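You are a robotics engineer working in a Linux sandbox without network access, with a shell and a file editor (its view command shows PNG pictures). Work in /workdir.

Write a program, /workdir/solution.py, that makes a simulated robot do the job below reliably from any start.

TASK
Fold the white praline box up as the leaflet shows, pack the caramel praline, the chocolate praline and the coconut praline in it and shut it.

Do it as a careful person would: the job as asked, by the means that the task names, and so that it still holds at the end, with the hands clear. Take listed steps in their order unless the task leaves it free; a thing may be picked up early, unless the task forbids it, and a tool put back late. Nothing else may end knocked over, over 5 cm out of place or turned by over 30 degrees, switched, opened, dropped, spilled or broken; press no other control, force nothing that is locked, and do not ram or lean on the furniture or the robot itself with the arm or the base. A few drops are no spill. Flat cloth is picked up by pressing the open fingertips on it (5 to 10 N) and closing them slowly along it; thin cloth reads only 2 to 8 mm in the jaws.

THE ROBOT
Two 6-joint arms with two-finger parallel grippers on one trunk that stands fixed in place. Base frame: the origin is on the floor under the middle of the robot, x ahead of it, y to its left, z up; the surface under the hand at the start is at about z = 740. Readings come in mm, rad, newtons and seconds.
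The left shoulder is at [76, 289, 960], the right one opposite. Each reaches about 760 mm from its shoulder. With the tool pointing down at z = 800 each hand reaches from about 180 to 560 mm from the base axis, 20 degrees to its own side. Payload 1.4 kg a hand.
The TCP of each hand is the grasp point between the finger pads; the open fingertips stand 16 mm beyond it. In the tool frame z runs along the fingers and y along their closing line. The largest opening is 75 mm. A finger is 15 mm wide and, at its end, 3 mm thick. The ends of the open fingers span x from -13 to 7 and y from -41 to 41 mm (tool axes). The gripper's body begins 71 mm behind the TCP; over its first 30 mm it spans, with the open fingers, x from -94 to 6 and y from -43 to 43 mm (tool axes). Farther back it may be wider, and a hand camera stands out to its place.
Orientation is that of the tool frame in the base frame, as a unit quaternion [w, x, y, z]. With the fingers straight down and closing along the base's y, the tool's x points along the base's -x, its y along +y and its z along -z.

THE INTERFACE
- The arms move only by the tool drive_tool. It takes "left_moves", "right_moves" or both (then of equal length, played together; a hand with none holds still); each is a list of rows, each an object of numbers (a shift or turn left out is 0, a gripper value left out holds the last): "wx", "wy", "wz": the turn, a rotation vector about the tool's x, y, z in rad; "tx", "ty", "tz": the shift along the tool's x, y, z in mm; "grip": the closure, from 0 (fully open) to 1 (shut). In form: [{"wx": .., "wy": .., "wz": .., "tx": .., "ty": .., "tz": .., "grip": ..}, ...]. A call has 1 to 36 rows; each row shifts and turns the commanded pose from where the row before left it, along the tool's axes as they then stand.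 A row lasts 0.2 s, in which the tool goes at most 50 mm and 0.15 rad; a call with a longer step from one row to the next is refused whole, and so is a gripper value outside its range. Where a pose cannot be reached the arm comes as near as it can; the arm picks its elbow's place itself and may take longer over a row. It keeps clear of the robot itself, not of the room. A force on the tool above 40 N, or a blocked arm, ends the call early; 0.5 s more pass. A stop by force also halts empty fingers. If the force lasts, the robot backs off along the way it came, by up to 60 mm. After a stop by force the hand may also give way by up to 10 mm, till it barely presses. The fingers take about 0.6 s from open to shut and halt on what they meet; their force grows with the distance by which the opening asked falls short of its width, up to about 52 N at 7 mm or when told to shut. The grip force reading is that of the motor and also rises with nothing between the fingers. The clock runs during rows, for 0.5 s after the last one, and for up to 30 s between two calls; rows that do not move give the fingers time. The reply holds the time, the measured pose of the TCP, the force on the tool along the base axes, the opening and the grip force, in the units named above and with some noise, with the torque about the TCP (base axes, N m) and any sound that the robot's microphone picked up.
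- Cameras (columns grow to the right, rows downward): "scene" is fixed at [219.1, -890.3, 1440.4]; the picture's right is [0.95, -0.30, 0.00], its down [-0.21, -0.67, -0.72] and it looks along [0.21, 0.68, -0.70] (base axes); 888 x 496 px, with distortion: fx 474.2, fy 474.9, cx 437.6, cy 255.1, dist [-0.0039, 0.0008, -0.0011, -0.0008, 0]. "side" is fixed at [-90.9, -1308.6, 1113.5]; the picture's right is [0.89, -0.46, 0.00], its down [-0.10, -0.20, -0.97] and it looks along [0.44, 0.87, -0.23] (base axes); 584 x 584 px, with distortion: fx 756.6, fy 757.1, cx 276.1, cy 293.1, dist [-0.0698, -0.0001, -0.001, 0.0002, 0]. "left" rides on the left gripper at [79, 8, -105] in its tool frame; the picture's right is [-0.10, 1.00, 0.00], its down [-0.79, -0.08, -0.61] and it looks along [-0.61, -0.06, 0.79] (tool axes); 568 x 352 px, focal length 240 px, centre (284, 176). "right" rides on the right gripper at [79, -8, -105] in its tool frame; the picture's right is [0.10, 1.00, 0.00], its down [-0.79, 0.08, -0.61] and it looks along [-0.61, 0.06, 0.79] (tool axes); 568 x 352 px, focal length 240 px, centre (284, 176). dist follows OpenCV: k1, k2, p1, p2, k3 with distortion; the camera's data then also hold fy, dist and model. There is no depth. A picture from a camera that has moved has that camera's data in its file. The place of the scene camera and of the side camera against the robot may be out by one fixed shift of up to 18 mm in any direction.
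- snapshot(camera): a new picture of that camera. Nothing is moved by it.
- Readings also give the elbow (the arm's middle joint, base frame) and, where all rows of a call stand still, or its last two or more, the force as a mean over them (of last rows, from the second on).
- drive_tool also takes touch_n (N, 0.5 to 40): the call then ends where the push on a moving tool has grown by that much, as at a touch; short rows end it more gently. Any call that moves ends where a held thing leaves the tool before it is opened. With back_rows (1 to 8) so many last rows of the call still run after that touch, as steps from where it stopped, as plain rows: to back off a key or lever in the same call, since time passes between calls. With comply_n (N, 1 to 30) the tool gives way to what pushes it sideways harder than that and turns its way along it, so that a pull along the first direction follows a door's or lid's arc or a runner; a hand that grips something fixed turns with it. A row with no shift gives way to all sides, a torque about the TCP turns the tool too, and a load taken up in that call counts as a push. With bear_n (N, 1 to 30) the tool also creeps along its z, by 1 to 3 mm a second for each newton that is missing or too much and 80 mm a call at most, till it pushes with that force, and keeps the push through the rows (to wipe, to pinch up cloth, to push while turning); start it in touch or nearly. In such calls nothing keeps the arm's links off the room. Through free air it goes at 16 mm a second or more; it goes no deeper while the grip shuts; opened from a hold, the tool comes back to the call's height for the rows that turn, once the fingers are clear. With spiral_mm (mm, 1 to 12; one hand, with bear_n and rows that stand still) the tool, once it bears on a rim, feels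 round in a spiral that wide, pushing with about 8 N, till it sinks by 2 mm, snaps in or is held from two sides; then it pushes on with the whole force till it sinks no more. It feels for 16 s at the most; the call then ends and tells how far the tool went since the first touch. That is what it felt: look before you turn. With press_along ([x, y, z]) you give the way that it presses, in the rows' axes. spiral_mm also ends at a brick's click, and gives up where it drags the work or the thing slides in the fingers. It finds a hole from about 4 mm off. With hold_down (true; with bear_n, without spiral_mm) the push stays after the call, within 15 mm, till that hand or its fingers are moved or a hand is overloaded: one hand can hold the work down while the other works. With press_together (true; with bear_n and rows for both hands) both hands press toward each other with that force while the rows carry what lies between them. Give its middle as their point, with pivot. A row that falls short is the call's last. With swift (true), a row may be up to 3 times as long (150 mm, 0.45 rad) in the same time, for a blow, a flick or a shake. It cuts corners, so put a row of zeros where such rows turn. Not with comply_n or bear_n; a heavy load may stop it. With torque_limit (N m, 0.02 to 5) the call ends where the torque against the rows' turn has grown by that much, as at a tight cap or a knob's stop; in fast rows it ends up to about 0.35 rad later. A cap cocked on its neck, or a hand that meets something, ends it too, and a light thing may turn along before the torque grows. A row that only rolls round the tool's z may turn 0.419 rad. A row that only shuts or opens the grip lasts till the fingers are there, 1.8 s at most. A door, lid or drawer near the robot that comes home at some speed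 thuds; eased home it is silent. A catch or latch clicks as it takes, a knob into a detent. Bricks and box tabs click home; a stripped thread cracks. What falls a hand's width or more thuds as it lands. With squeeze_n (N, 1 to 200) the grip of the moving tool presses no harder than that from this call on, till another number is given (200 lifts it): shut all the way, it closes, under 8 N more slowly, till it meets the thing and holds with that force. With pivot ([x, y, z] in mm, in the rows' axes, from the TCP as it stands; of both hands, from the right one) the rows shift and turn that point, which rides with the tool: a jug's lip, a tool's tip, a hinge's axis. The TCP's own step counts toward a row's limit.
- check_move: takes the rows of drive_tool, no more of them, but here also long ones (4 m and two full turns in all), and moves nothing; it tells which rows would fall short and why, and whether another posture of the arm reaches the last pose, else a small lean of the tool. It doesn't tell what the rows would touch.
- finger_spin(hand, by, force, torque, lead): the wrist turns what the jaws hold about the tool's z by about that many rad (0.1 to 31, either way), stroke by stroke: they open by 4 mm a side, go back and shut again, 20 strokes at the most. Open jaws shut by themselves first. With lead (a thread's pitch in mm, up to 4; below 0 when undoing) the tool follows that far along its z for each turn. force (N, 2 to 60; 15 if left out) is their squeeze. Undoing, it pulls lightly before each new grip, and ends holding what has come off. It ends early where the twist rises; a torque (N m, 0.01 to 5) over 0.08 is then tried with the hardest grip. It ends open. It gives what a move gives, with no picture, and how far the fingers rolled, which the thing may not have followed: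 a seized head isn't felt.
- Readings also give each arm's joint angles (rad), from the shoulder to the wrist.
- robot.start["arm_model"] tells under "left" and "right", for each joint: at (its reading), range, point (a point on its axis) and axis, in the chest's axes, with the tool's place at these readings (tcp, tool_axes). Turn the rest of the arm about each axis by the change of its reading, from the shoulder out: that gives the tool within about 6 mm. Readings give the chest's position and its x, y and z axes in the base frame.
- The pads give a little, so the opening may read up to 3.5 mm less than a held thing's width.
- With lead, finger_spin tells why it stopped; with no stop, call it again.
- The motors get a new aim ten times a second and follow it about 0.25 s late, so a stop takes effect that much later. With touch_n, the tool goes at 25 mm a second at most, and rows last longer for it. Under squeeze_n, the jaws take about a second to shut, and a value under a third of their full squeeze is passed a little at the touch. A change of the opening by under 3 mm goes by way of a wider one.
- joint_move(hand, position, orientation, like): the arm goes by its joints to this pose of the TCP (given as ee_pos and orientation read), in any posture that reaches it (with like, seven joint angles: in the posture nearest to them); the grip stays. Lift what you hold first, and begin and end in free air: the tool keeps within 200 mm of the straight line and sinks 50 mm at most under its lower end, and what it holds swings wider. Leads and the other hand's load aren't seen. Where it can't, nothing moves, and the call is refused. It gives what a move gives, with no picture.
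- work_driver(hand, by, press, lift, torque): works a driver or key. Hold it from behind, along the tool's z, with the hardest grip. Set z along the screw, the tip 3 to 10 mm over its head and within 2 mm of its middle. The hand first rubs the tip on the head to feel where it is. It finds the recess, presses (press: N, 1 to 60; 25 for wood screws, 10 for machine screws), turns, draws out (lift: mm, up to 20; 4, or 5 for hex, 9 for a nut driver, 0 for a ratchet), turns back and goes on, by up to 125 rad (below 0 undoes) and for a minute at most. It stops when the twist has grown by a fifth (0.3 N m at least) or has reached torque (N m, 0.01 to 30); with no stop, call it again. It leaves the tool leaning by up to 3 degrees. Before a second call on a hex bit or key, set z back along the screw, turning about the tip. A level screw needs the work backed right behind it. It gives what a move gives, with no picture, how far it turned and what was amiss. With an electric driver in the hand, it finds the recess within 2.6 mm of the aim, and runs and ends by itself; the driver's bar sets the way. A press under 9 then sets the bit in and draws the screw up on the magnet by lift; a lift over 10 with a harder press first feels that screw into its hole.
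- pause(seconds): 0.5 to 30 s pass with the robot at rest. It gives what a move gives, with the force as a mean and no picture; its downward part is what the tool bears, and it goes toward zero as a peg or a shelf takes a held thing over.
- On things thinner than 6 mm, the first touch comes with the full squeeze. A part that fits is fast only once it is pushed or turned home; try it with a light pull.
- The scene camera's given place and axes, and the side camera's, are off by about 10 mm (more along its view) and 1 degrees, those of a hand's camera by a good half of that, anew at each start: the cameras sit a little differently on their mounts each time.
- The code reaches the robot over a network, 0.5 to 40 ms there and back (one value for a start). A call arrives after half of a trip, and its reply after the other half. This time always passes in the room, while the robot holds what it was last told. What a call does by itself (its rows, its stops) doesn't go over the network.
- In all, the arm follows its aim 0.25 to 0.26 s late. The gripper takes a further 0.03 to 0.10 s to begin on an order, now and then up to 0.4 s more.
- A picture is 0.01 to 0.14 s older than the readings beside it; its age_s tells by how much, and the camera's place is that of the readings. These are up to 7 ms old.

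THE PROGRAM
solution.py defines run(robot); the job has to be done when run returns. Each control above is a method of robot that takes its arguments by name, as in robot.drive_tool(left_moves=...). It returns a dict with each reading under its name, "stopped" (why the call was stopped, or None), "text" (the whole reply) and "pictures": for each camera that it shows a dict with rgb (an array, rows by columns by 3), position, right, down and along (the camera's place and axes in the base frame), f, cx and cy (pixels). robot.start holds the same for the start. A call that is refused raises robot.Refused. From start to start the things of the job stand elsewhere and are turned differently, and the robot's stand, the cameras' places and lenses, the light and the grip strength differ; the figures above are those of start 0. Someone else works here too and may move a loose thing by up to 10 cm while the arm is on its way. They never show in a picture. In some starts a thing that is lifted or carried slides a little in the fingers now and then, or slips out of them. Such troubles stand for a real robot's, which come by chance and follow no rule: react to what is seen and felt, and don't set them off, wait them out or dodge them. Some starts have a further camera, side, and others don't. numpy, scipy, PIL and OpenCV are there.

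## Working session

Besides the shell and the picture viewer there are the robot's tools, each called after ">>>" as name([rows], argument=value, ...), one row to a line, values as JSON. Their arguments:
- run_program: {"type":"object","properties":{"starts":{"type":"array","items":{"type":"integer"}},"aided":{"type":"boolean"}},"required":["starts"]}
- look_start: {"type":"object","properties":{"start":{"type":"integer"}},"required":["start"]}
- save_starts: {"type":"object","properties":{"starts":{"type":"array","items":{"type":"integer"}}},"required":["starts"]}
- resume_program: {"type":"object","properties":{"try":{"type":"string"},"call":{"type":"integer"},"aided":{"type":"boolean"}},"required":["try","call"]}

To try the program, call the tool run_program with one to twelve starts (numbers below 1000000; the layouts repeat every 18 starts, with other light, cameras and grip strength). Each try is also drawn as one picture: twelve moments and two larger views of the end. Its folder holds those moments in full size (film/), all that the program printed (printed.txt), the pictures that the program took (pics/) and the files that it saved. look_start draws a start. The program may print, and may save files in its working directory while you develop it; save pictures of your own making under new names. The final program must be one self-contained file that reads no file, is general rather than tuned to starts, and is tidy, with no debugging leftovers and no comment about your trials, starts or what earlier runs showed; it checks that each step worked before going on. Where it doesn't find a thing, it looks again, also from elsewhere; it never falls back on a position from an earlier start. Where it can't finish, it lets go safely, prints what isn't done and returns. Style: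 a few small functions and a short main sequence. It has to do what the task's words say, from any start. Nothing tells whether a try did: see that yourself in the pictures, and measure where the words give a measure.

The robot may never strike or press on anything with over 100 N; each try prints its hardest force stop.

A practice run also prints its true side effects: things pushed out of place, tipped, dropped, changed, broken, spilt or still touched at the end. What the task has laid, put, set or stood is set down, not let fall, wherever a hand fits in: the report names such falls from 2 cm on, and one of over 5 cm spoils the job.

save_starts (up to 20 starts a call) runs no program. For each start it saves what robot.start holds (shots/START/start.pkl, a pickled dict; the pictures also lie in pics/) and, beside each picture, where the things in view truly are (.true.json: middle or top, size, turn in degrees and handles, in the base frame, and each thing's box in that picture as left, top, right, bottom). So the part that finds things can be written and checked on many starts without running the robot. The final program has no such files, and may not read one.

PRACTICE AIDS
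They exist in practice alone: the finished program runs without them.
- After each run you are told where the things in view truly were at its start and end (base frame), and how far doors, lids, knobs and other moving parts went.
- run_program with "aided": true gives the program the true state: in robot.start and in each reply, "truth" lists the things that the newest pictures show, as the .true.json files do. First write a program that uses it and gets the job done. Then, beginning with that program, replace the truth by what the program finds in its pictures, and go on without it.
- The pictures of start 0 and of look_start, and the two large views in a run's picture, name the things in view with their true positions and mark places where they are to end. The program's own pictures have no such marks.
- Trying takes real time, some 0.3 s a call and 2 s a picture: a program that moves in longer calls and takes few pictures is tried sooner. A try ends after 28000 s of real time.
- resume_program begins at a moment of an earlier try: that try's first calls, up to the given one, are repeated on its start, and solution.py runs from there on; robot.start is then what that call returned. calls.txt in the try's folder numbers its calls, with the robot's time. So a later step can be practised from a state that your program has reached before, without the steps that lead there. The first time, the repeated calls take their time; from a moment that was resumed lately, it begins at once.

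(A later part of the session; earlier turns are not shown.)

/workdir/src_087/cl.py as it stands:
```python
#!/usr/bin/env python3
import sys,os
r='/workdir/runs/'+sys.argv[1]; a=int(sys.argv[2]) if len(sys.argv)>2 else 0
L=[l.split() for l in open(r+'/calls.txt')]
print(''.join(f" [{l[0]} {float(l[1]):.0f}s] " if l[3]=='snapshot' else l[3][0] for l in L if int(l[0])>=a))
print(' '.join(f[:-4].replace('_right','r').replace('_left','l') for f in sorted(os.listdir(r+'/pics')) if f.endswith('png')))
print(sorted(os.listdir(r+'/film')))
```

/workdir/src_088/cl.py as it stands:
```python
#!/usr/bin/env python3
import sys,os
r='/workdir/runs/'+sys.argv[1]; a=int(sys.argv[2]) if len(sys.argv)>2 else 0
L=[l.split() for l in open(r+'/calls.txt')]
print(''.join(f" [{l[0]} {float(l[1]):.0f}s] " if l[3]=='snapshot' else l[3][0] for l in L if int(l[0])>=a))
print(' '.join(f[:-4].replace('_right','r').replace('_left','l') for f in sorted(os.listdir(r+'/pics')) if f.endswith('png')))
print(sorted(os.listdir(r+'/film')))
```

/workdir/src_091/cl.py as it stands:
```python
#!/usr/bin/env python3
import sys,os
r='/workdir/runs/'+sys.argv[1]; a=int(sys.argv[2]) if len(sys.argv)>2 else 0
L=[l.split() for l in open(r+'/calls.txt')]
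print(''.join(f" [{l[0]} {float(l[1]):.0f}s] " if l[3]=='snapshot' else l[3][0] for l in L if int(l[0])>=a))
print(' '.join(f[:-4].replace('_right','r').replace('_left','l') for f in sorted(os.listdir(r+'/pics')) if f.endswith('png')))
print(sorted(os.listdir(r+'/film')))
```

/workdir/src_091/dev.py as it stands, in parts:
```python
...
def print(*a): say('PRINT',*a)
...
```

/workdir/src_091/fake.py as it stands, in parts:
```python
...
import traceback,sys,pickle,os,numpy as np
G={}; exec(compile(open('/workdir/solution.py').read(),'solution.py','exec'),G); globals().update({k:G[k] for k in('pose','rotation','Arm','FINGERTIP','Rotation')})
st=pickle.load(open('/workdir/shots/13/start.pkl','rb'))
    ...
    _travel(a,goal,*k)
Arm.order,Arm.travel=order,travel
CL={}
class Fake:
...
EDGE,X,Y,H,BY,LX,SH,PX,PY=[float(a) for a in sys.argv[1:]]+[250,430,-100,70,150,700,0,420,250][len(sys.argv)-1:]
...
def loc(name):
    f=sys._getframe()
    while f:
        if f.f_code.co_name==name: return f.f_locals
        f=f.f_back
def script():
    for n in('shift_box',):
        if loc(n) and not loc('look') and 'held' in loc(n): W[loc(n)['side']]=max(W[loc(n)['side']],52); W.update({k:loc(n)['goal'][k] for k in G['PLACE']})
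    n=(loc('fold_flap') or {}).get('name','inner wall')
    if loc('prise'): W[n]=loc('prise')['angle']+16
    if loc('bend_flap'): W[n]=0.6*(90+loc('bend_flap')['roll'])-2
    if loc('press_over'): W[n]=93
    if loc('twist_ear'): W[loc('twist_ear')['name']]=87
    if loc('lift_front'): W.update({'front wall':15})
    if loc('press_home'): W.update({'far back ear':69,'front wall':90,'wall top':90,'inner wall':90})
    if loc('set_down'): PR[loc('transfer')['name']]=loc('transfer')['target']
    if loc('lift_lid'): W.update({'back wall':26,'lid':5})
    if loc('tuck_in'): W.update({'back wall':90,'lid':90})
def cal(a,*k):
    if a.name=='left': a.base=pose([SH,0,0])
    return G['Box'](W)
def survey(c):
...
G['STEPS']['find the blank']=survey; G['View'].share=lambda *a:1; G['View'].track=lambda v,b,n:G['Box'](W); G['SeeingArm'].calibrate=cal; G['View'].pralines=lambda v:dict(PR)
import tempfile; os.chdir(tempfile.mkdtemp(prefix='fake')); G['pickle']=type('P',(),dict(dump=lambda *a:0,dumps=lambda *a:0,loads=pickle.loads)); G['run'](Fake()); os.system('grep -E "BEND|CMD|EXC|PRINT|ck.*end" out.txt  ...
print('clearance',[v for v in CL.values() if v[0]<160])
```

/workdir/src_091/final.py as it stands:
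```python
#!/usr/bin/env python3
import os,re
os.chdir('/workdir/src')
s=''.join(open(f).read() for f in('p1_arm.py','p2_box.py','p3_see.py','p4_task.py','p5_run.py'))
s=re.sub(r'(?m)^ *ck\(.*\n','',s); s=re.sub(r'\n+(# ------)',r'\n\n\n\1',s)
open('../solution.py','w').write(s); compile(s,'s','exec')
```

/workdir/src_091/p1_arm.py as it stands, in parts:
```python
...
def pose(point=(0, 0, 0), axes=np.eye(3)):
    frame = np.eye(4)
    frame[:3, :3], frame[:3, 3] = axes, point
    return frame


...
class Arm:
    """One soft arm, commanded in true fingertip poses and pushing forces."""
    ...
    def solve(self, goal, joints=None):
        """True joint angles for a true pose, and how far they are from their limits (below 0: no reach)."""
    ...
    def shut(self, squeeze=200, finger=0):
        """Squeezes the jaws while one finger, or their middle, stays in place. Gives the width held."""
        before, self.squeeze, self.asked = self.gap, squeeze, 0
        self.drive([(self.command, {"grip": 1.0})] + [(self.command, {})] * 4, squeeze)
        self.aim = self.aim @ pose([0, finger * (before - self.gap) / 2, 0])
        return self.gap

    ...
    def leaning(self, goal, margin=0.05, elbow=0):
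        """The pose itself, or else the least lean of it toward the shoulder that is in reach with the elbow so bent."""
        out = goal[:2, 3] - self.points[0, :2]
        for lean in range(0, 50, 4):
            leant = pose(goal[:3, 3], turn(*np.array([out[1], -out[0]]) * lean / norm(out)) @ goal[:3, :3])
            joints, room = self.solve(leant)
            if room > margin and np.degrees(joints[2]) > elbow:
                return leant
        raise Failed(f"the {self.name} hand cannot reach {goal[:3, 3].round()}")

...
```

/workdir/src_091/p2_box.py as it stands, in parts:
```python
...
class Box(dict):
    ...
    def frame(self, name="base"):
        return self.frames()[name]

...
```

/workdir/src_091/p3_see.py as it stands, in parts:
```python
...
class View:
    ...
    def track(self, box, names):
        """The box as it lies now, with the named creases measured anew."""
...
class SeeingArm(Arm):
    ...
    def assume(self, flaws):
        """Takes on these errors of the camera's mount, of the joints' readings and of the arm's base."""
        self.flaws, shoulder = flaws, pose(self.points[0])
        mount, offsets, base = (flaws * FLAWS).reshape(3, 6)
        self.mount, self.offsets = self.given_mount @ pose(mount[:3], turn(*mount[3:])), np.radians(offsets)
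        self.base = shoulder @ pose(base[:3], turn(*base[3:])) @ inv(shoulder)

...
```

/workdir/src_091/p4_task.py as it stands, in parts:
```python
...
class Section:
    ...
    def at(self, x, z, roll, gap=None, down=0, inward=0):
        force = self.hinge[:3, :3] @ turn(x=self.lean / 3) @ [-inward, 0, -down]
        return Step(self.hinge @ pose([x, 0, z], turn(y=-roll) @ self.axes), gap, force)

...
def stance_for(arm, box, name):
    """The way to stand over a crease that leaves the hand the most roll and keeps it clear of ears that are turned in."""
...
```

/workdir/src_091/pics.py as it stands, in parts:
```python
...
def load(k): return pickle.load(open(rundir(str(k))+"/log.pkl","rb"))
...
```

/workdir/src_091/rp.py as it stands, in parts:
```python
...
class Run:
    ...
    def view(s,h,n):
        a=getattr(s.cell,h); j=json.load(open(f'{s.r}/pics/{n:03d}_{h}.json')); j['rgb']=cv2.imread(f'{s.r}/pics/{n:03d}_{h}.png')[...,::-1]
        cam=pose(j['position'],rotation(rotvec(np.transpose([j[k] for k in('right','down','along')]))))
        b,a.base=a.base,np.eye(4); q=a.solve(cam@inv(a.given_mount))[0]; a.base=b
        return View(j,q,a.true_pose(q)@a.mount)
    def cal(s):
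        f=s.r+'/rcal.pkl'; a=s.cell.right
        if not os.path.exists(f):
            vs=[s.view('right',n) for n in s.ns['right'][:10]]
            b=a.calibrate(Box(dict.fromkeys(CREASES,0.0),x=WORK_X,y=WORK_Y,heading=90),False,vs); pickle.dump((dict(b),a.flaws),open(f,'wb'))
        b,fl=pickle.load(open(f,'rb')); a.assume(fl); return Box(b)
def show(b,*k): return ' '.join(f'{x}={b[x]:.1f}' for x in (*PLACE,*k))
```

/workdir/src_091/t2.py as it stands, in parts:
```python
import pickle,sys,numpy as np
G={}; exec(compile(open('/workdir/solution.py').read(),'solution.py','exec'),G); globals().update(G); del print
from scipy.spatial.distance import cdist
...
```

View /workdir/runs/091_start412/film.png

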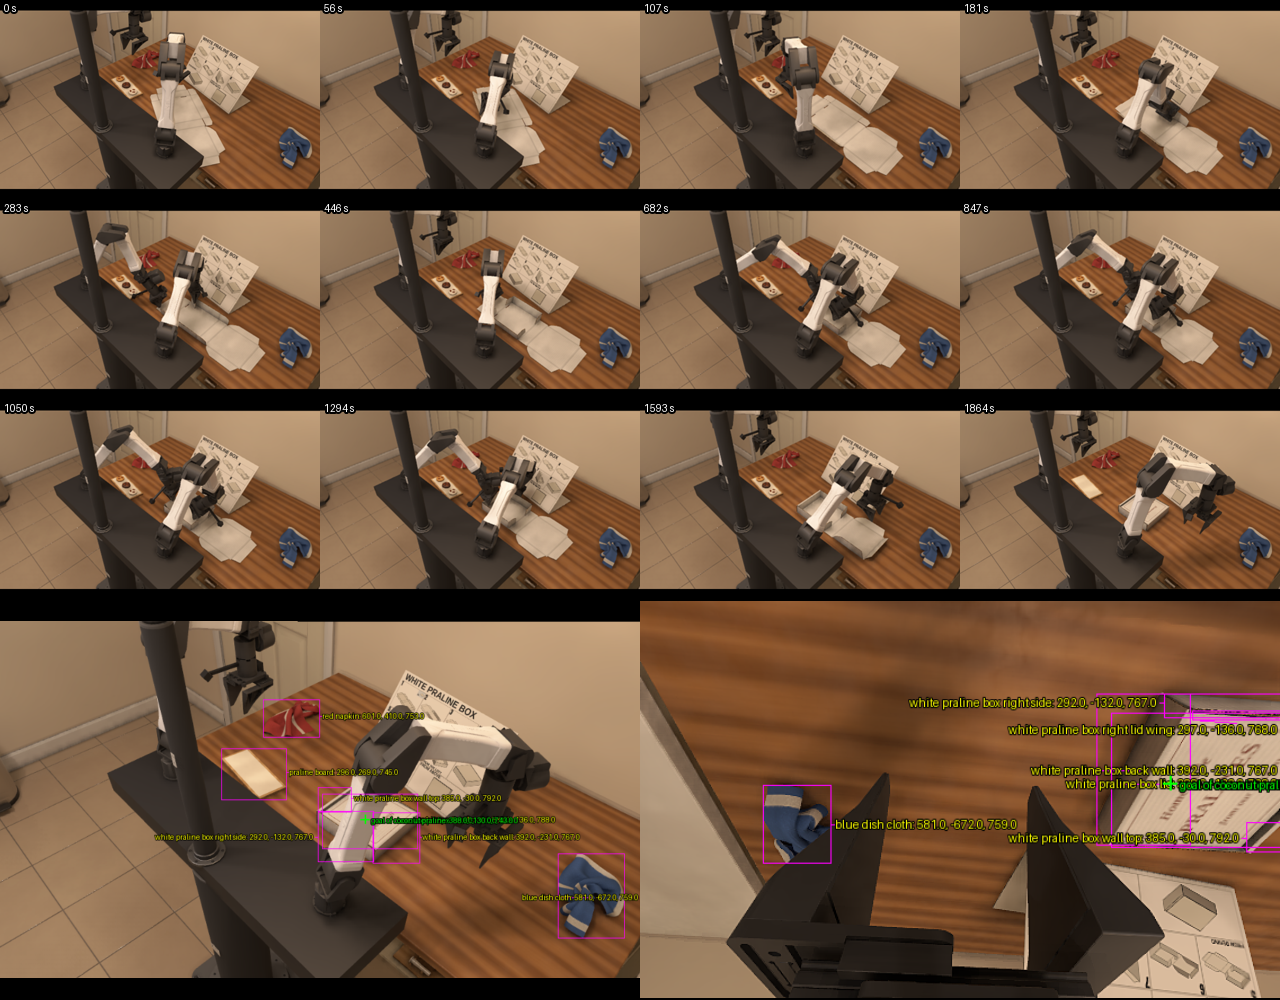

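```bash
cd /workdir/src; python - <<'E'
import cv2,numpy as np,os
d='/workdir/runs/091_start412/pics/'
ims=[]
for n in ['381_right','490_right','508_right','592_right','642_right','714_right']:
    im=cv2.resize(cv2.imread(d+f'{n}.png')[:220,100:455],(568,352),interpolation=cv2.INTER_CUBIC); cv2.putText(im,str(n),(5,20),0,0.6,(0,255,0),2); ims.append(im)
for n in ['06_682s','07_847s','08_1050s']:
    ims.append(cv2.resize(cv2.imread(d+f'../film/{n}.png')[130:290,220:478],(568,352),interpolation=cv2.INTER_CUBIC))
cv2.imwrite('/tmp/m.png',np.vstack([np.hstack(ims[i:i+3]) for i in range(0,9,3)]))
E
```

```text
(no output)
```

View /tmp/m.png

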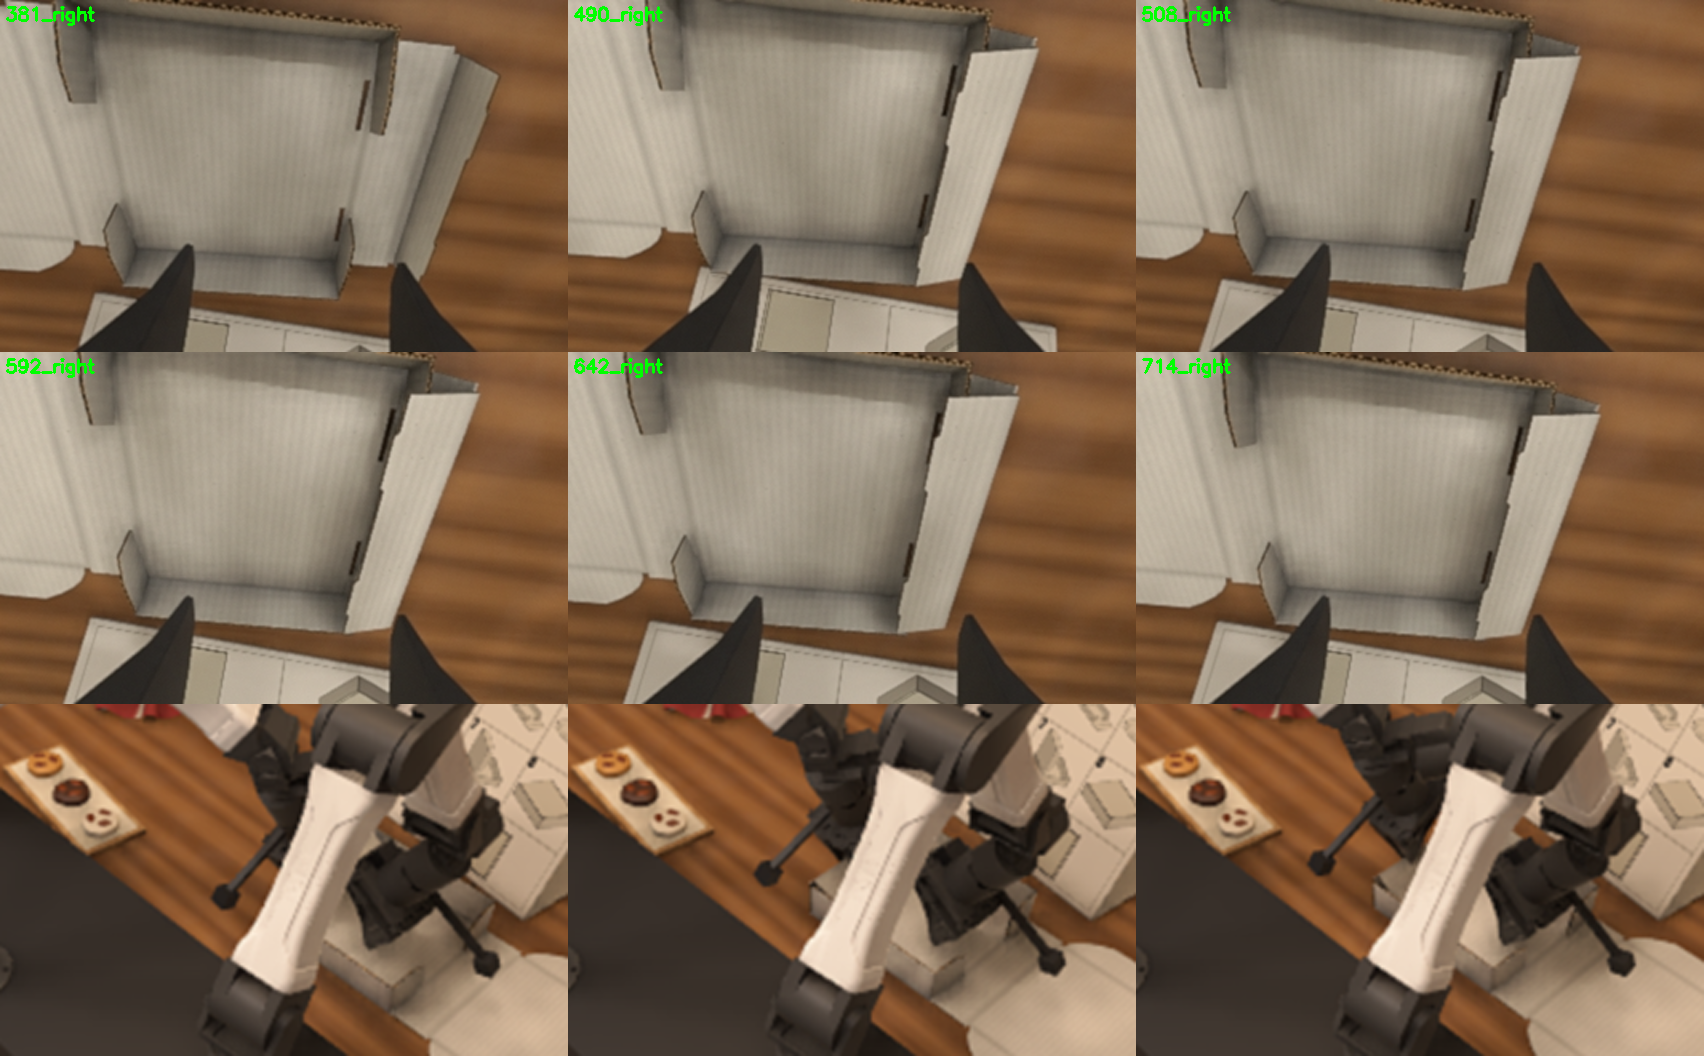

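>>> save_starts(starts=[412])

```text
shots/412: start.pkl, pics/000_scene.true.json, pics/000_right.true.json, pics/000_left.true.json, pics/000_side.true.json
```

>>> run_program(starts=[417,419,425,426])

```text
start 417: the program ran to its end; ended at 1253 s after 742 calls; force stops 0; side effects: none; picture: runs/093_start417/film.png
truly, at the start (base frame, mm): white praline box middle [288.0, -202.0, 741.0], turned -164.0 degrees; caramel praline middle [338.0, 266.0, 758.0], turned 6.0 degrees; white praline box inside top [289.0, -203.0, 743.0], turned -164.0 degrees; chocolate praline middle [346.0, 187.0, 758.0], turned 46.0 degrees; coconut praline middle [355.0, 107.0, 758.0], turned 86.0 degrees; praline board middle [346.0, 187.0, 745.0], turned -174.0 degrees; white praline box front wall middle [253.0, -80.0, 741.0], turned to -0.0 degrees (shut 90.0, open 0.0); white praline box left front ear middle [369.0, -45.0, 741.0], turned to -0.0 degrees (shut 90.0, open 0.0); white praline box wall top middle [245.0, -53.0, 741.0], turned to -0.0 degrees (shut 90.0, open 0.0); white praline box inner wall middle [237.0, -26.0, 741.0], turned to 0.0 degrees (shut 90.0, open 0.0); white praline box left side middle [405.0, -167.0, 741.0], turned to 0.0 degrees (shut 90.0, open 0.0); white praline box right side middle [172.0, -236.0, 741.0], turned to 0.0 degrees (shut 90.0, open 0.0); red napkin middle [551.0, 310.0, 753.0], its own corners [[619.0, 294.0, 741.0], [626.0, 374.0, 751.0], [450.0, 289.0, 741.0], [558.0, 210.0, 742.0]], 35% lying open; white praline box back wall middle [324.0, -323.0, 741.0], turned to -0.0 degrees (shut 90.0, open 0.0); white praline box left back ear middle [440.0, -289.0, 741.0], turned to 0.0 degrees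 (shut 90.0, open 0.0); white praline box right back ear middle [207.0, -357.0, 741.0], turned to 0.0 degrees (shut 90.0, open 0.0)
truly, at the end (base frame, mm): white praline box middle [388.0, -125.0, 741.0], turned -179.0 degrees; caramel praline middle [360.0, -159.0, 751.0], turned -11.0 degrees; white praline box inside top [388.0, -127.0, 743.0], turned -179.0 degrees; chocolate praline middle [425.0, -90.0, 751.0], turned 34.0 degrees; coconut praline middle [347.0, -92.0, 751.0], turned 23.0 degrees; praline board middle [346.0, 187.0, 745.0], turned -174.0 degrees; white praline box right back ear middle [322.0, -225.0, 767.0], turned to 89.4 degrees (shut 90.0, open 0.0); white praline box back wall middle [390.0, -228.0, 767.0], turned to 87.6 degrees (shut 90.0, open 0.0); red napkin middle [551.0, 310.0, 753.0], its own corners [[619.0, 294.0, 741.0], [626.0, 374.0, 751.0], [450.0, 289.0, 741.0], [558.0, 210.0, 742.0]], 35% lying open; white praline box left back ear middle [459.0, -222.0, 767.0], turned to 89.4 degrees (shut 90.0, open 0.0); white praline box lid middle [388.0, -132.0, 788.0], turned to 94.3 degrees (shut 90.0, open 0.0); white praline box right lid wing middle [298.0, -132.0, 768.0], turned to 95.3 degrees (shut 90.0, open 0.0); white praline box right side middle [292.0, -127.0, 767.0], turned to 89.6 degrees (shut 90.0, open 0.0); white praline box wall top middle [386.0, -27.0, 791.0], turned to 91.3 degrees (shut 90.0, open 0.0); white praline box left lid wing middle [479.0, -128.0, 768.0], turned to 92.7 degrees (shut 90.0, open 0.0); white praline box front wall middle [386.0, -23.0, 767.0], turned to 89.4 degrees (shut 90.0, open 0.0)
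truly, parts that move: white praline box front wall turns from 90 (shut) to 0 (open) degrees: -0 at the start, -0.9 to 90.5 on the way, 89.4 at the end; white praline box left front ear turns from 90 (shut) to 0 (open) degrees: -0 at the start, -5.5 to 149.7 on the way, 89.6 at the end; white praline box wall top turns from 90 (shut) to 0 (open) degrees: -0 at the start, -0.8 to 95 on the way, 91.3 at the end; white praline box inner wall turns from 90 (shut) to 0 (open) degrees: 0 at the start, 0 to 133.9 on the way, 88.2 at the end; white praline box left side turns from 90 (shut) to 0 (open) degrees: 0 at the start, 0 to 138.2 on the way, 89.6 at the end; white praline box right side turns from 90 (shut) to 0 (open) degrees: 0 at the start, 0 to 134.4 on the way, 89.6 at the end; white praline box back wall turns from 90 (shut) to 0 (open) degrees: -0 at the start, -3.2 to 90.5 on the way, 87.6 at the end; white praline box left back ear turns from 90 (shut) to 0 (open) degrees: 0 at the start, -5.6 to 148.2 on the way, 89.4 at the end
The box is folded, packed and shut.

start 419: the program ran to its end; ended at 1363 s after 813 calls; force stops 2, the hardest at 40 N; side effects: none; picture: runs/093_start419/film.png
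truly, at the start (base frame, mm): white praline box middle [434.0, -189.0, 741.0], turned 151.0 degrees; caramel praline middle [306.0, 178.0, 758.0], turned 51.0 degrees; white praline box inside top [433.0, -190.0, 743.0], turned 151.0 degrees; chocolate praline middle [368.0, 127.0, 758.0], turned 91.0 degrees; coconut praline middle [430.0, 77.0, 758.0], turned 131.0 degrees; praline board middle [368.0, 127.0, 745.0], turned -129.0 degrees; white praline box right side middle [328.0, -130.0, 741.0], turned to 0.0 degrees (shut 90.0, open 0.0); white praline box right back ear middle [267.0, -240.0, 741.0], turned to 0.0 degrees (shut 90.0, open 0.0); white praline box right front ear middle [390.0, -18.0, 741.0], turned to -0.0 degrees (shut 90.0, open 0.0); white praline box back wall middle [373.0, -300.0, 741.0], turned to -0.0 degrees (shut 90.0, open 0.0); white praline box right lid wing middle [214.0, -355.0, 741.0], turned to 0.0 degrees (shut 90.0, open 0.0); white praline box inner wall middle [523.0, -29.0, 741.0], turned to 0.0 degrees (shut 90.0, open 0.0); white praline box wall top middle [509.0, -53.0, 741.0], turned to -0.0 degrees (shut 90.0, open 0.0); white praline box front wall middle [495.0, -78.0, 741.0], turned to -0.0 degrees (shut 90.0, open 0.0); white praline box lid middle [314.0, -406.0, 741.0], turned to -0.0 degrees (shut 90.0, open 0.0); white praline box left side middle [540.0, -248.0, 741.0], turned to 0.0 degrees (shut 90.0, open 0.0)
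truly, at the end (base frame, mm): white praline box middle [398.0, -121.0, 741.0], turned 177.0 degrees; caramel praline middle [360.0, -156.0, 751.0], turned 20.0 degrees; white praline box inside top [398.0, -123.0, 743.0], turned 177.0 degrees; chocolate praline middle [433.0, -83.0, 751.0], turned 75.0 degrees; coconut praline middle [362.0, -77.0, 751.0], turned 125.0 degrees; praline board middle [368.0, 128.0, 745.0], turned -129.0 degrees; white praline box back wall middle [392.0, -223.0, 767.0], turned to 87.6 degrees (shut 90.0, open 0.0); white praline box right back ear middle [324.0, -215.0, 767.0], turned to 89.4 degrees (shut 90.0, open 0.0); white praline box left back ear middle [461.0, -223.0, 767.0], turned to 89.5 degrees (shut 90.0, open 0.0); red napkin middle [651.0, 259.0, 753.0], its own corners [[719.0, 243.0, 741.0], [726.0, 324.0, 751.0], [550.0, 239.0, 741.0], [658.0, 160.0, 742.0]], 35% lying open; white praline box lid middle [397.0, -128.0, 788.0], turned to 94.4 degrees (shut 90.0, open 0.0); white praline box right lid wing middle [307.0, -120.0, 768.0], turned to 94.7 degrees (shut 90.0, open 0.0); white praline box right side middle [301.0, -116.0, 767.0], turned to 89.8 degrees (shut 90.0, open 0.0); white praline box wall top middle [403.0, -23.0, 792.0], turned to 88.4 degrees (shut 90.0, open 0.0); white praline box right front ear middle [336.0, -19.0, 767.0], turned to 89.6 degrees (shut 90.0, open 0.0); white praline box left lid wing middle [489.0, -131.0, 768.0], turned to 91.0 degrees (shut 90.0, open 0.0)
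truly, parts that move: white praline box right side turns from 90 (shut) to 0 (open) degrees: 0 at the start, 0 to 137.9 on the way, 89.8 at the end; white praline box right back ear turns from 90 (shut) to 0 (open) degrees: 0 at the start, -5.1 to 150 on the way, 89.4 at the end; white praline box right front ear turns from 90 (shut) to 0 (open) degrees: -0 at the start, -4.9 to 149.7 on the way, 89.6 at the end; white praline box back wall turns from 90 (shut) to 0 (open) degrees: -0 at the start, -1.4 to 90.5 on the way, 87.6 at the end; white praline box right lid wing turns from 90 (shut) to 0 (open) degrees: 0 at the start, 0 to 161.1 on the way, 94.7 at the end; white praline box inner wall turns from 90 (shut) to 0 (open) degrees: 0 at the start, 0 to 132.5 on the way, 90.9 at the end; white praline box wall top turns from 90 (shut) to 0 (open) degrees: -0 at the start, -3.7 to 91.5 on the way, 88.4 at the end; white praline box front wall turns from 90 (shut) to 0 (open) degrees: -0 at the start, -1.3 to 92.5 on the way, 89.4 at the end
Trying again: the right arm: stopped in row 17 (right hand): the force on the tool passed its limit at 40 N (the readings are from after the stop); the commanded pose is now the measured one
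Trying again: the flap's edge is not held
Trying again: the right arm: stopped in row 10 (right hand): the force on the tool passed its limit at 40 N (the readings are from after the stop); the commanded pose is now the measured one
The box is folded, packed and shut.

start 425: the program ran to its end; ended at 130 s after 104 calls; force stops 0; side effects: none; picture: runs/093_start425/film.png
truly, at the start (base frame, mm): white praline box middle [497.0, -98.0, 741.0], turned 177.0 degrees; caramel praline middle [500.0, 341.0, 758.0], turned 11.0 degrees; white praline box inside top [497.0, -100.0, 743.0], turned 177.0 degrees; chocolate praline middle [516.0, 262.0, 758.0], turned 51.0 degrees; coconut praline middle [531.0, 183.0, 758.0], turned 91.0 degrees; praline board middle [516.0, 262.0, 745.0], turned -169.0 degrees; white praline box right side middle [376.0, -91.0, 741.0], turned to 0.0 degrees (shut 90.0, open 0.0); white praline box right front ear middle [384.0, 37.0, 741.0], turned to -0.0 degrees (shut 90.0, open 0.0); white praline box inner wall middle [508.0, 85.0, 741.0], turned to 0.0 degrees (shut 90.0, open 0.0); white praline box right back ear middle [368.0, -217.0, 741.0], turned to 0.0 degrees (shut 90.0, open 0.0); white praline box wall top middle [507.0, 57.0, 741.0], turned to -0.0 degrees (shut 90.0, open 0.0); white praline box front wall middle [505.0, 29.0, 741.0], turned to -0.0 degrees (shut 90.0, open 0.0); white praline box back wall middle [489.0, -225.0, 741.0], turned to -0.0 degrees (shut 90.0, open 0.0); white praline box right lid wing middle [370.0, -342.0, 741.0], turned to 0.0 degrees (shut 90.0, open 0.0); white praline box left front ear middle [626.0, 22.0, 741.0], turned to -0.0 degrees (shut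 90.0, open 0.0); white praline box lid middle [482.0, -346.0, 741.0], turned to 0.0 degrees (shut 90.0, open 0.0)
truly, at the end (base frame, mm): white praline box middle [491.0, -98.0, 741.0], turned 177.0 degrees; caramel praline middle [500.0, 341.0, 758.0], turned 11.0 degrees; white praline box inside top [490.0, -99.0, 743.0], turned 177.0 degrees; chocolate praline middle [516.0, 262.0, 758.0], turned 51.0 degrees; coconut praline middle [531.0, 183.0, 758.0], turned 91.0 degrees; white praline box right lid wing middle [364.0, -342.0, 742.0], turned to 0.0 degrees (shut 90.0, open 0.0); white praline box lid flap middle [468.0, -462.0, 741.0], turned to 0.0 degrees (shut 90.0, open 0.0); white praline box lid middle [476.0, -345.0, 742.0], turned to -0.0 degrees (shut 90.0, open 0.0); praline board middle [516.0, 262.0, 745.0], turned -169.0 degrees; white praline box right back ear middle [363.0, -216.0, 751.0], turned to 0.4 degrees (shut 90.0, open 0.0); white praline box left lid wing middle [587.0, -356.0, 742.0], turned to -0.0 degrees (shut 90.0, open 0.0); white praline box back wall middle [483.0, -224.0, 742.0], turned to 0.0 degrees (shut 90.0, open 0.0); white praline box right front ear middle [379.0, 37.0, 751.0], turned to -0.0 degrees (shut 90.0, open 0.0); white praline box inner wall middle [502.0, 85.0, 742.0], turned to -0.0 degrees (shut 90.0, open 0.0); white praline box wall top middle [500.0, 57.0, 742.0], turned to -0.0 degrees (shut 90.0, open 0.0); white praline box front wall middle [498.0, 29.0, 742.0], turned to 0.2 degrees (shut 90.0, open 0.0)
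truly, parts that move: white praline box right side turns from 90 (shut) to 0 (open) degrees: 0 at the start, 0 to 48.6 on the way, 21.1 at the end; white praline box right front ear turns from 90 (shut) to 0 (open) degrees: -0 at the start, -0 to -0 on the way, -0 at the end; white praline box inner wall turns from 90 (shut) to 0 (open) degrees: 0 at the start, 0 to 0 on the way, -0 at the end; white praline box right back ear turns from 90 (shut) to 0 (open) degrees: 0 at the start, 0 to 0.4 on the way, 0.4 at the end; white praline box wall top turns from 90 (shut) to 0 (open) degrees: -0 at the start, -0 to -0 on the way, -0 at the end; white praline box front wall turns from 90 (shut) to 0 (open) degrees: -0 at the start, -0 to 0.2 on the way, 0.2 at the end; white praline box back wall turns from 90 (shut) to 0 (open) degrees: -0 at the start, -0 to 0.2 on the way, 0 at the end; white praline box right lid wing turns from 90 (shut) to 0 (open) degrees: 0 at the start, 0 to 0 on the way, 0 at the end
Trying again: the right hand cannot reach [ 362. -136.  815.]
Trying again: the right hand cannot reach [ 362. -136.  815.]
Trying again: the right hand cannot reach [ 363. -137.  815.]
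Trying again: the right hand cannot reach [ 362. -138.  815.]
Trying again: the right hand cannot reach [ 363. -138.  815.]
Trying again: the right hand cannot reach [ 363. -138.  815.]
Trying again: the right hand cannot reach [ 363. -138.  815.]
Trying again: the right hand cannot reach [ 362. -138.  815.]
Stopped: the box does not slide. Not done: fold the sides up; turn the ears in; fold and lock the front wall; fold the lid's wings and tuck flap; pack the pralines; shut the lid.

start 426: the program ran to its end; ended at 1134 s after 675 calls; force stops 0; side effects: none; picture: runs/093_start426/film.png
truly, at the start (base frame, mm): white praline box middle [491.0, -151.0, 741.0], turned 165.0 degrees; caramel praline middle [504.0, 151.0, 758.0], turned -114.0 degrees; white praline box inside top [490.0, -153.0, 743.0], turned 165.0 degrees; chocolate praline middle [431.0, 183.0, 758.0], turned -74.0 degrees; coconut praline middle [358.0, 215.0, 758.0], turned -34.0 degrees; praline board middle [431.0, 183.0, 745.0], turned 66.0 degrees; white praline box right front ear middle [407.0, 4.0, 741.0], turned to -0.0 degrees (shut 90.0, open 0.0); white praline box right side middle [373.0, -120.0, 741.0], turned to 0.0 degrees (shut 90.0, open 0.0); white praline box right back ear middle [341.0, -241.0, 741.0], turned to 0.0 degrees (shut 90.0, open 0.0); white praline box inner wall middle [538.0, 26.0, 741.0], turned to 0.0 degrees (shut 90.0, open 0.0); white praline box wall top middle [531.0, -1.0, 741.0], turned to -0.0 degrees (shut 90.0, open 0.0); white praline box front wall middle [524.0, -29.0, 741.0], turned to -0.0 degrees (shut 90.0, open 0.0); white praline box back wall middle [458.0, -274.0, 741.0], turned to -0.0 degrees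 (shut 90.0, open 0.0); white praline box right lid wing middle [318.0, -365.0, 741.0], turned to 0.0 degrees (shut 90.0, open 0.0); white praline box lid middle [426.0, -391.0, 741.0], turned to 0.0 degrees (shut 90.0, open 0.0)
truly, at the end (base frame, mm): white praline box middle [404.0, -128.0, 741.0], turned 180.0 degrees; caramel praline middle [364.0, -162.0, 751.0], turned -157.0 degrees; white praline box inside top [404.0, -130.0, 743.0], turned 180.0 degrees; chocolate praline middle [432.0, -92.0, 751.0], turned -103.0 degrees; coconut praline middle [361.0, -84.0, 751.0], turned -56.0 degrees; praline board middle [431.0, 183.0, 745.0], turned 66.0 degrees; white praline box right back ear middle [335.0, -227.0, 767.0], turned to 89.4 degrees (shut 90.0, open 0.0); white praline box back wall middle [404.0, -231.0, 767.0], turned to 87.6 degrees (shut 90.0, open 0.0); white praline box left back ear middle [472.0, -227.0, 767.0], turned to 89.4 degrees (shut 90.0, open 0.0); white praline box lid middle [404.0, -135.0, 788.0], turned to 94.4 degrees (shut 90.0, open 0.0); white praline box right lid wing middle [313.0, -133.0, 768.0], turned to 93.7 degrees (shut 90.0, open 0.0); white praline box right side middle [307.0, -128.0, 767.0], turned to 89.8 degrees (shut 90.0, open 0.0); white praline box wall top middle [404.0, -30.0, 792.0], turned to 89.0 degrees (shut 90.0, open 0.0); white praline box right front ear middle [336.0, -30.0, 767.0], turned to 89.6 degrees (shut 90.0, open 0.0); white praline box left lid wing middle [494.0, -133.0, 768.0], turned to 94.0 degrees (shut 90.0, open 0.0); white praline box front wall middle [404.0, -26.0, 767.0], turned to 89.5 degrees (shut 90.0, open 0.0)
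truly, parts that move: white praline box right front ear turns from 90 (shut) to 0 (open) degrees: -0 at the start, -6.3 to 150.2 on the way, 89.6 at the end; white praline box right side turns from 90 (shut) to 0 (open) degrees: 0 at the start, 0 to 138.7 on the way, 89.8 at the end; white praline box right back ear turns from 90 (shut) to 0 (open) degrees: 0 at the start, -6.5 to 150.3 on the way, 89.4 at the end; white praline box inner wall turns from 90 (shut) to 0 (open) degrees: 0 at the start, 0 to 130.1 on the way, 91.1 at the end; white praline box wall top turns from 90 (shut) to 0 (open) degrees: -0 at the start, -2.6 to 92.1 on the way, 89 at the end; white praline box front wall turns from 90 (shut) to 0 (open) degrees: -0 at the start, -2.2 to 90.6 on the way, 89.5 at the end; white praline box back wall turns from 90 (shut) to 0 (open) degrees: -0 at the start, -3.4 to 90.5 on the way, 87.6 at the end; white praline box right lid wing turns from 90 (shut) to 0 (open) degrees: 0 at the start, 0 to 158.2 on the way, 93.7 at the end
Trying again: the right arm: out of reach
The box is folded, packed and shut.
```

>>> save_starts(starts=[425])

```text
shots/425: start.pkl, pics/000_scene.true.json, pics/000_right.true.json, pics/000_left.true.json, pics/000_side.true.json
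```

```bash
cd /workdir/src; export OMP_NUM_THREADS=1; ./cl.py 093_start425 | head -2 | cut -c1-700; python - <<'E'
from rp import *
r=Run('093_start425'); b=r.cal(); a=r.cell.right; print(show(b),a.flaws.round(1)); print(np.degrees(a.limits).round().T, np.degrees(a.offsets).round(1))
b=r.view('right',r.ns['right'][-1]).track(b,['near side']); print(show(b,'near side'))
s=stance_for(a,b,'near side'); p=inv(b.frame())@s.section.at(0,14,0).pose
print(s.merit,f'x={p[0,3]:.0f} toolx={p[0,0]:.1f} lean={s.section.lean} rolls {s.least_roll},{s.most_roll}')
for x,z,ro in((32,45,8),(32,45,4),(32,45,0),(32,45,-4),(32,45,-8),(32,45,-12),(32,45,-16),(38,73,s.least_roll),(38,30,s.least_roll),(-6,15,18),(-10,15,30),(-14,15,45)):
    P=s.section.at(x,z,ro).pose; q,m=a.solve(P); print(x,z,ro,P[:3,3].round(),np.degrees(q).round(1),round(m,3))
print(stance_for(a,b,'far side')[::2])
E
```

```text
jjp [4 3s] jp [7 5s] jp [10 8s] jp [13 10s] jp [16 13s] jp [19 15s] jp [22 17s] jp [25 20s] jp [28 22s] jp [31 24s] jp [34 34s] jdddddpdjdp [46 62s] jdddddpdjdp [58 89s] jp [61 92s] ddjp [66 96s] ddjp [71 100s] ddjp [76 104s] ddjp [81 109s] ddjp [86 113s] ddjp [91 117s] ddjp [96 122s] ddddjddj
000l 000r 000_scene 000_side 004r 008r 011r 015r 018r 021r 025r 028r 032r 035r 039r 055r 071r 074r 080r 086r 092r 097r 103r 109r 114r
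x=501.7 y=-97.5 heading=86.6 [ 0.3 -0.   1.3 -0.2 -0.8 -0.4  0.  -0.5  0.2 -0.6 -0.4  0.7  0.  -0.
 -0.2 -0.7 -0.7  0. ]
[[-148.  -88.    2.  -88.    2. -118.]
 [ 173.  118.  175.   88.  178.  118.]] [ 0.  -1.   0.3 -2.5 -0.9  2.1]
x=494.0 y=-96.2 heading=86.6 near side=23.2
-17.5 x=-50 toolx=1.0 lean=0 rolls -12,30
32 45 8 [ 363. -139.  786.] [ 19.6  30.2 109.9  47.8  86.4 112.7] 0.13
32 45 4 [ 363. -139.  786.] [ 20.4  27.1 114.4  42.7  87.9 113.7] 0.112
32 45 0 [ 363. -139.  786.] [ 21.3  24.1 118.8  37.5  89.5 114.7] 0.094
32 45 -4 [ 363. -139.  786.] [ 22.3  21.4 123.2  32.3  91.2 115.7] 0.078
32 45 -8 [ 363. -139.  786.] [ 23.4  18.8 127.4  27.1  93.1 116.6] 0.062
32 45 -12 [ 363. -139.  786.] [ 24.5  16.6 131.5  21.8  95.1 117.5] 0.047
32 45 -16 [ 363. -139.  786.] [ 25.7  14.6 135.6  16.3  97.2 118.3] 0.033
38 73 -12 [ 357. -138.  814.] [ 25.   11.2 130.3  28.5  95.1 118. ] 0.038
38 30 -12 [ 357. -138.  772.] [ 25.1  18.3 133.9  17.7  95.2 118.1] 0.036
-6 15 18 [ 401. -141.  756.] [ 15.9  49.   87.1  61.5  83.7 108.3] 0.208
-10 15 30 [ 405. -141.  756.] [ 14.2  62.5  66.1  80.8  80.9 105.2] 0.081
-14 15 45 [ 409. -141.  756.] [ 12.7  99.1  14.3 485.2  78.3 101.4] -1
(-60.0, 8)
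```

```bash
cd /workdir/src; export OMP_NUM_THREADS=1; nproc; python - <<'E'
def sub(f,a,b):
    s=open(f).read(); assert s.count(a)==1,(a,s.count(a)); open(f,'w').write(s.replace(a,b))
sub('p1_arm.py','''        """The pose itself, or else the least lean of it toward the shoulder that is in reach with the elbow so bent."""
''','''        """The pose itself, or else the least lean of it toward the shoulder that is in reach with the elbow so bent.

        Where no lean keeps the joints this margin from their limits, a narrow one will do.
        """
''')
sub('p1_arm.py','for lean in range(0, 50, 4):','for least_room, lean in product((margin, 0.015), range(0, 50, 4)):')
sub('p1_arm.py','if room > margin and np.degrees','if room > least_room and np.degrees')
s=open('fake.py').read()
s=s.replace("Arm.order,Arm.travel=order,travel\n","")
s=s.replace("    if a.name=='left': a.base=pose([SH,0,0])\n","    a.assume(RNG.normal(size=18)*np.r_[[.7]*6,.05,.45,.35,.45,.6,.8,.25 if a.name=='left' else .02,.3,.3,.4,.6,.1])\n")
s=s.replace("CL={}\n","CL={}; RNG=np.random.default_rng(int(os.environ['SEED']))\n")
s=s[:s.index("import tempfile")]+'''
if os.environ.get('SHORT'):
    for k in list(G['STEPS'])[2:]: del G['STEPS'][k]
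G['say']=lambda *a:MSG.append(' '.join(map(str,a))); MSG=[]
G['print']=lambda *a:MSG.append('/'.join(f.name[:8] for f in (traceback.extract_tb(sys.exc_info()[2]) if sys.exc_info()[2] else []) if 'solution' in f.filename)+' '+(loc('fold_flap') or {}).get('name','')+' '+' '.join(map(str,a)))
G['run'](Fake())
from collections import Counter
import re
print(os.environ['SEED'],*sys.argv[1:5],dict(Counter(re.sub(r'\\[.*','',m)[:130].replace('Trying again: the','').replace('The box is folded, packed and shut.','OK') for m in MSG)))
'''
s=s.replace("globals().update(","G['STATE']=None; globals().update(",1)
open('mc.py','w').write(s)
E
./final.py; python - <<'E'
import json,glob
out=[]
for n in range(18):
    T={}
    for f in glob.glob(f'/workdir/shots/{n}/pics/*.true.json'):
        j=json.load(open(f)); j=j if isinstance(j,list) else j.get('things',j)
        for t in j: T[t['name']]=t
    if n==0: print([k for k in T if 'white' not in k], T['white praline box'], [T[k] for k in T if 'leaflet' in k or 'table' in k])
E
grep -h "^FREE" /workdir/runs/0[78]*_start*/out.txt -m1 -H | sed -E 's/.*start([0-9]+).*edge ([0-9]+).*/\1:\2/' | sort -n -u | tr '\n' ' '; time SEED=1 SHORT=1 python mc.py 300 494 -96 86.6 140 700 0 500 341
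```

```text
1
['caramel praline', 'chocolate praline', 'coconut praline', 'praline board'] {'name': 'white praline box', 'centre': [493.0, -252.0, 741.0], 'size': [193.0, 203.0, 3.0], 'yaw': 154.0, 'tilt': 0, 'foot_top_z': [740.0, 743.0], 'box': [7, 136, 166, 234]} []
0:276 1:188 2:150 3:150 4:320 5:208 6:240 7:180 8:276 9:220 10:260 11:332 12:264 13:232 14:268 15:172 16:200 17:228 20:150 30:264 108:280 209:336 311:208 318:264 1 300 494 -96 86.6 {'  OK': 1}
real	0m4.681s
user	0m4.583s
sys	0m0.084s
```

```bash
cd /workdir/src; export OMP_NUM_THREADS=1; python - <<'E' > /tmp/jobs
import json,glob
E=dict(x.split(':') for x in '0:276 1:188 2:150 3:150 4:320 5:208 6:240 7:180 8:276 9:220 10:260 11:332 12:264 13:232 14:268 15:172 16:200 17:228'.split())
for rep in range(2):
  for n in range(18):
    T={}
    for f in glob.glob(f'/workdir/shots/{n}/pics/*.true.json'):
        j=json.load(open(f)); j=j if isinstance(j,list) else j.get('things',j)
        for t in j: T[t['name']]=t
    b=T['white praline box']; P=[T[k]['centre'] for k in T if k.endswith(' praline')]; e=int(E[str(n)])
    print(f"SEED={rep*100+n} SHORT={'1' if rep else ''} python mc.py {e} {b['centre'][0]} {b['centre'][1]} {b['yaw']%360-90} {min(p[1] for p in P)-50} {e+380} 0 {max(max(p[0] for p in P),445)} {P[0][1]}")
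E
time (timeout 200 xargs -P 3 -I{} sh -c "{} 2>&1 | tail -1" < /tmp/jobs | cut -c1-420)
```

```text
2 150 312.0 -199.0 62.0 {'  OK': 1}
1 188 390.0 -150.0 93.0 {'  OK': 1}
0 276 493.0 -252.0 64.0 {'  OK': 1}
3 150 288.0 -202.0 106.0 {'  OK': 1}
5 208 434.0 -189.0 61.0 {'  OK': 1}
4 320 483.0 -75.0 78.0 {'  OK': 1}
6 240 424.0 -199.0 63.0 {'  OK': 1}
7 180 386.0 -9.0 82.0 {'  OK': 1}
8 276 498.0 -171.0 68.0 {'  OK': 1}
9 220 430.0 -209.0 118.0 {'  OK': 1}
10 260 467.0 -289.0 100.0 {'  OK': 1}
12 264 491.0 -151.0 75.0 {'  OK': 1}
11 332 497.0 -98.0 87.0 {'  OK': 1}
13 232 404.0 -51.0 89.0 {'  OK': 1}
15 172 421.0 -200.0 80.0 {'  OK': 1}
14 268 473.0 -218.0 86.0 {'  OK': 1}
100 276 493.0 -252.0 64.0 {'  OK': 1}
101 188 390.0 -150.0 93.0 {'  OK': 1}
16 200 393.0 -98.0 60.0 {'  OK': 1}
17 228 444.0 -284.0 72.0 {'  OK': 1}
102 150 312.0 -199.0 62.0 {'  OK': 1}
103 150 288.0 -202.0 106.0 {'  OK': 1}
105 208 434.0 -189.0 61.0 {'  OK': 1}
104 320 483.0 -75.0 78.0 {'  OK': 1}
106 240 424.0 -199.0 63.0 {'  OK': 1}
107 180 386.0 -9.0 82.0 {'  OK': 1}
108 276 498.0 -171.0 68.0 {'  OK': 1}
109 220 430.0 -209.0 118.0 {'  OK': 1}
112 264 491.0 -151.0 75.0 {'  OK': 1}
110 260 467.0 -289.0 100.0 {'  OK': 1}
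111 332 497.0 -98.0 87.0 {'  OK': 1}
113 232 404.0 -51.0 89.0 {'  OK': 1}
115 172 421.0 -200.0 80.0 {'  OK': 1}
114 268 473.0 -218.0 86.0 {'  OK': 1}
116 200 393.0 -98.0 60.0 {'  OK': 1}
117 228 444.0 -284.0 72.0 {'  OK': 1}
real	2m51.210s
user	5m32.811s
sys	0m3.042s
```

```bash
cd /workdir/src; export OMP_NUM_THREADS=1; sed -E "s/^    a.assume\(RNG.*/    a.assume(pickle.load(open('\/workdir\/runs\/093_start425\/rcal.pkl','rb'))[1]*(a.name=='right'))/; s/\['angle'\]\+16/['angle']+11.6/" mc.py > mc2.py; SEED=1 SHORT=1 python mc2.py 332 494 -96.2 86.6 133 712 0 500 341; sed -i "s#/workdir/solution.py#/workdir/runs/093_start425/solution.py#" mc2.py; SEED=1 SHORT=1 python mc2.py 332 494 -96.2 86.6 133 712 0 500 341; diff /workdir/runs/093_start425/solution.py /workdir/solution.py
```

```text
1 332 494 -96.2 86.6 {'  OK': 1}
1 332 494 -96.2 86.6 {'recoveri/shift_bo/take_fla/approach/leaning   right hand cannot reach ': 8, 'run/fold_sid/shift_bo  Stopped: the box does not slide. Not done: fold the sides up.': 1}
297c297,300
<         """The pose itself, or else the least lean of it toward the shoulder that is in reach with the elbow so bent."""
---
>         """The pose itself, or else the least lean of it toward the shoulder that is in reach with the elbow so bent.
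> 
>         Where no lean keeps the joints this margin from their limits, a narrow one will do.
>         """
299c302
<         for lean in range(0, 50, 4):
---
>         for least_room, lean in product((margin, 0.015), range(0, 50, 4)):
302c305
<             if room > margin and np.degrees(joints[2]) > elbow:
---
>             if room > least_room and np.degrees(joints[2]) > elbow:
```

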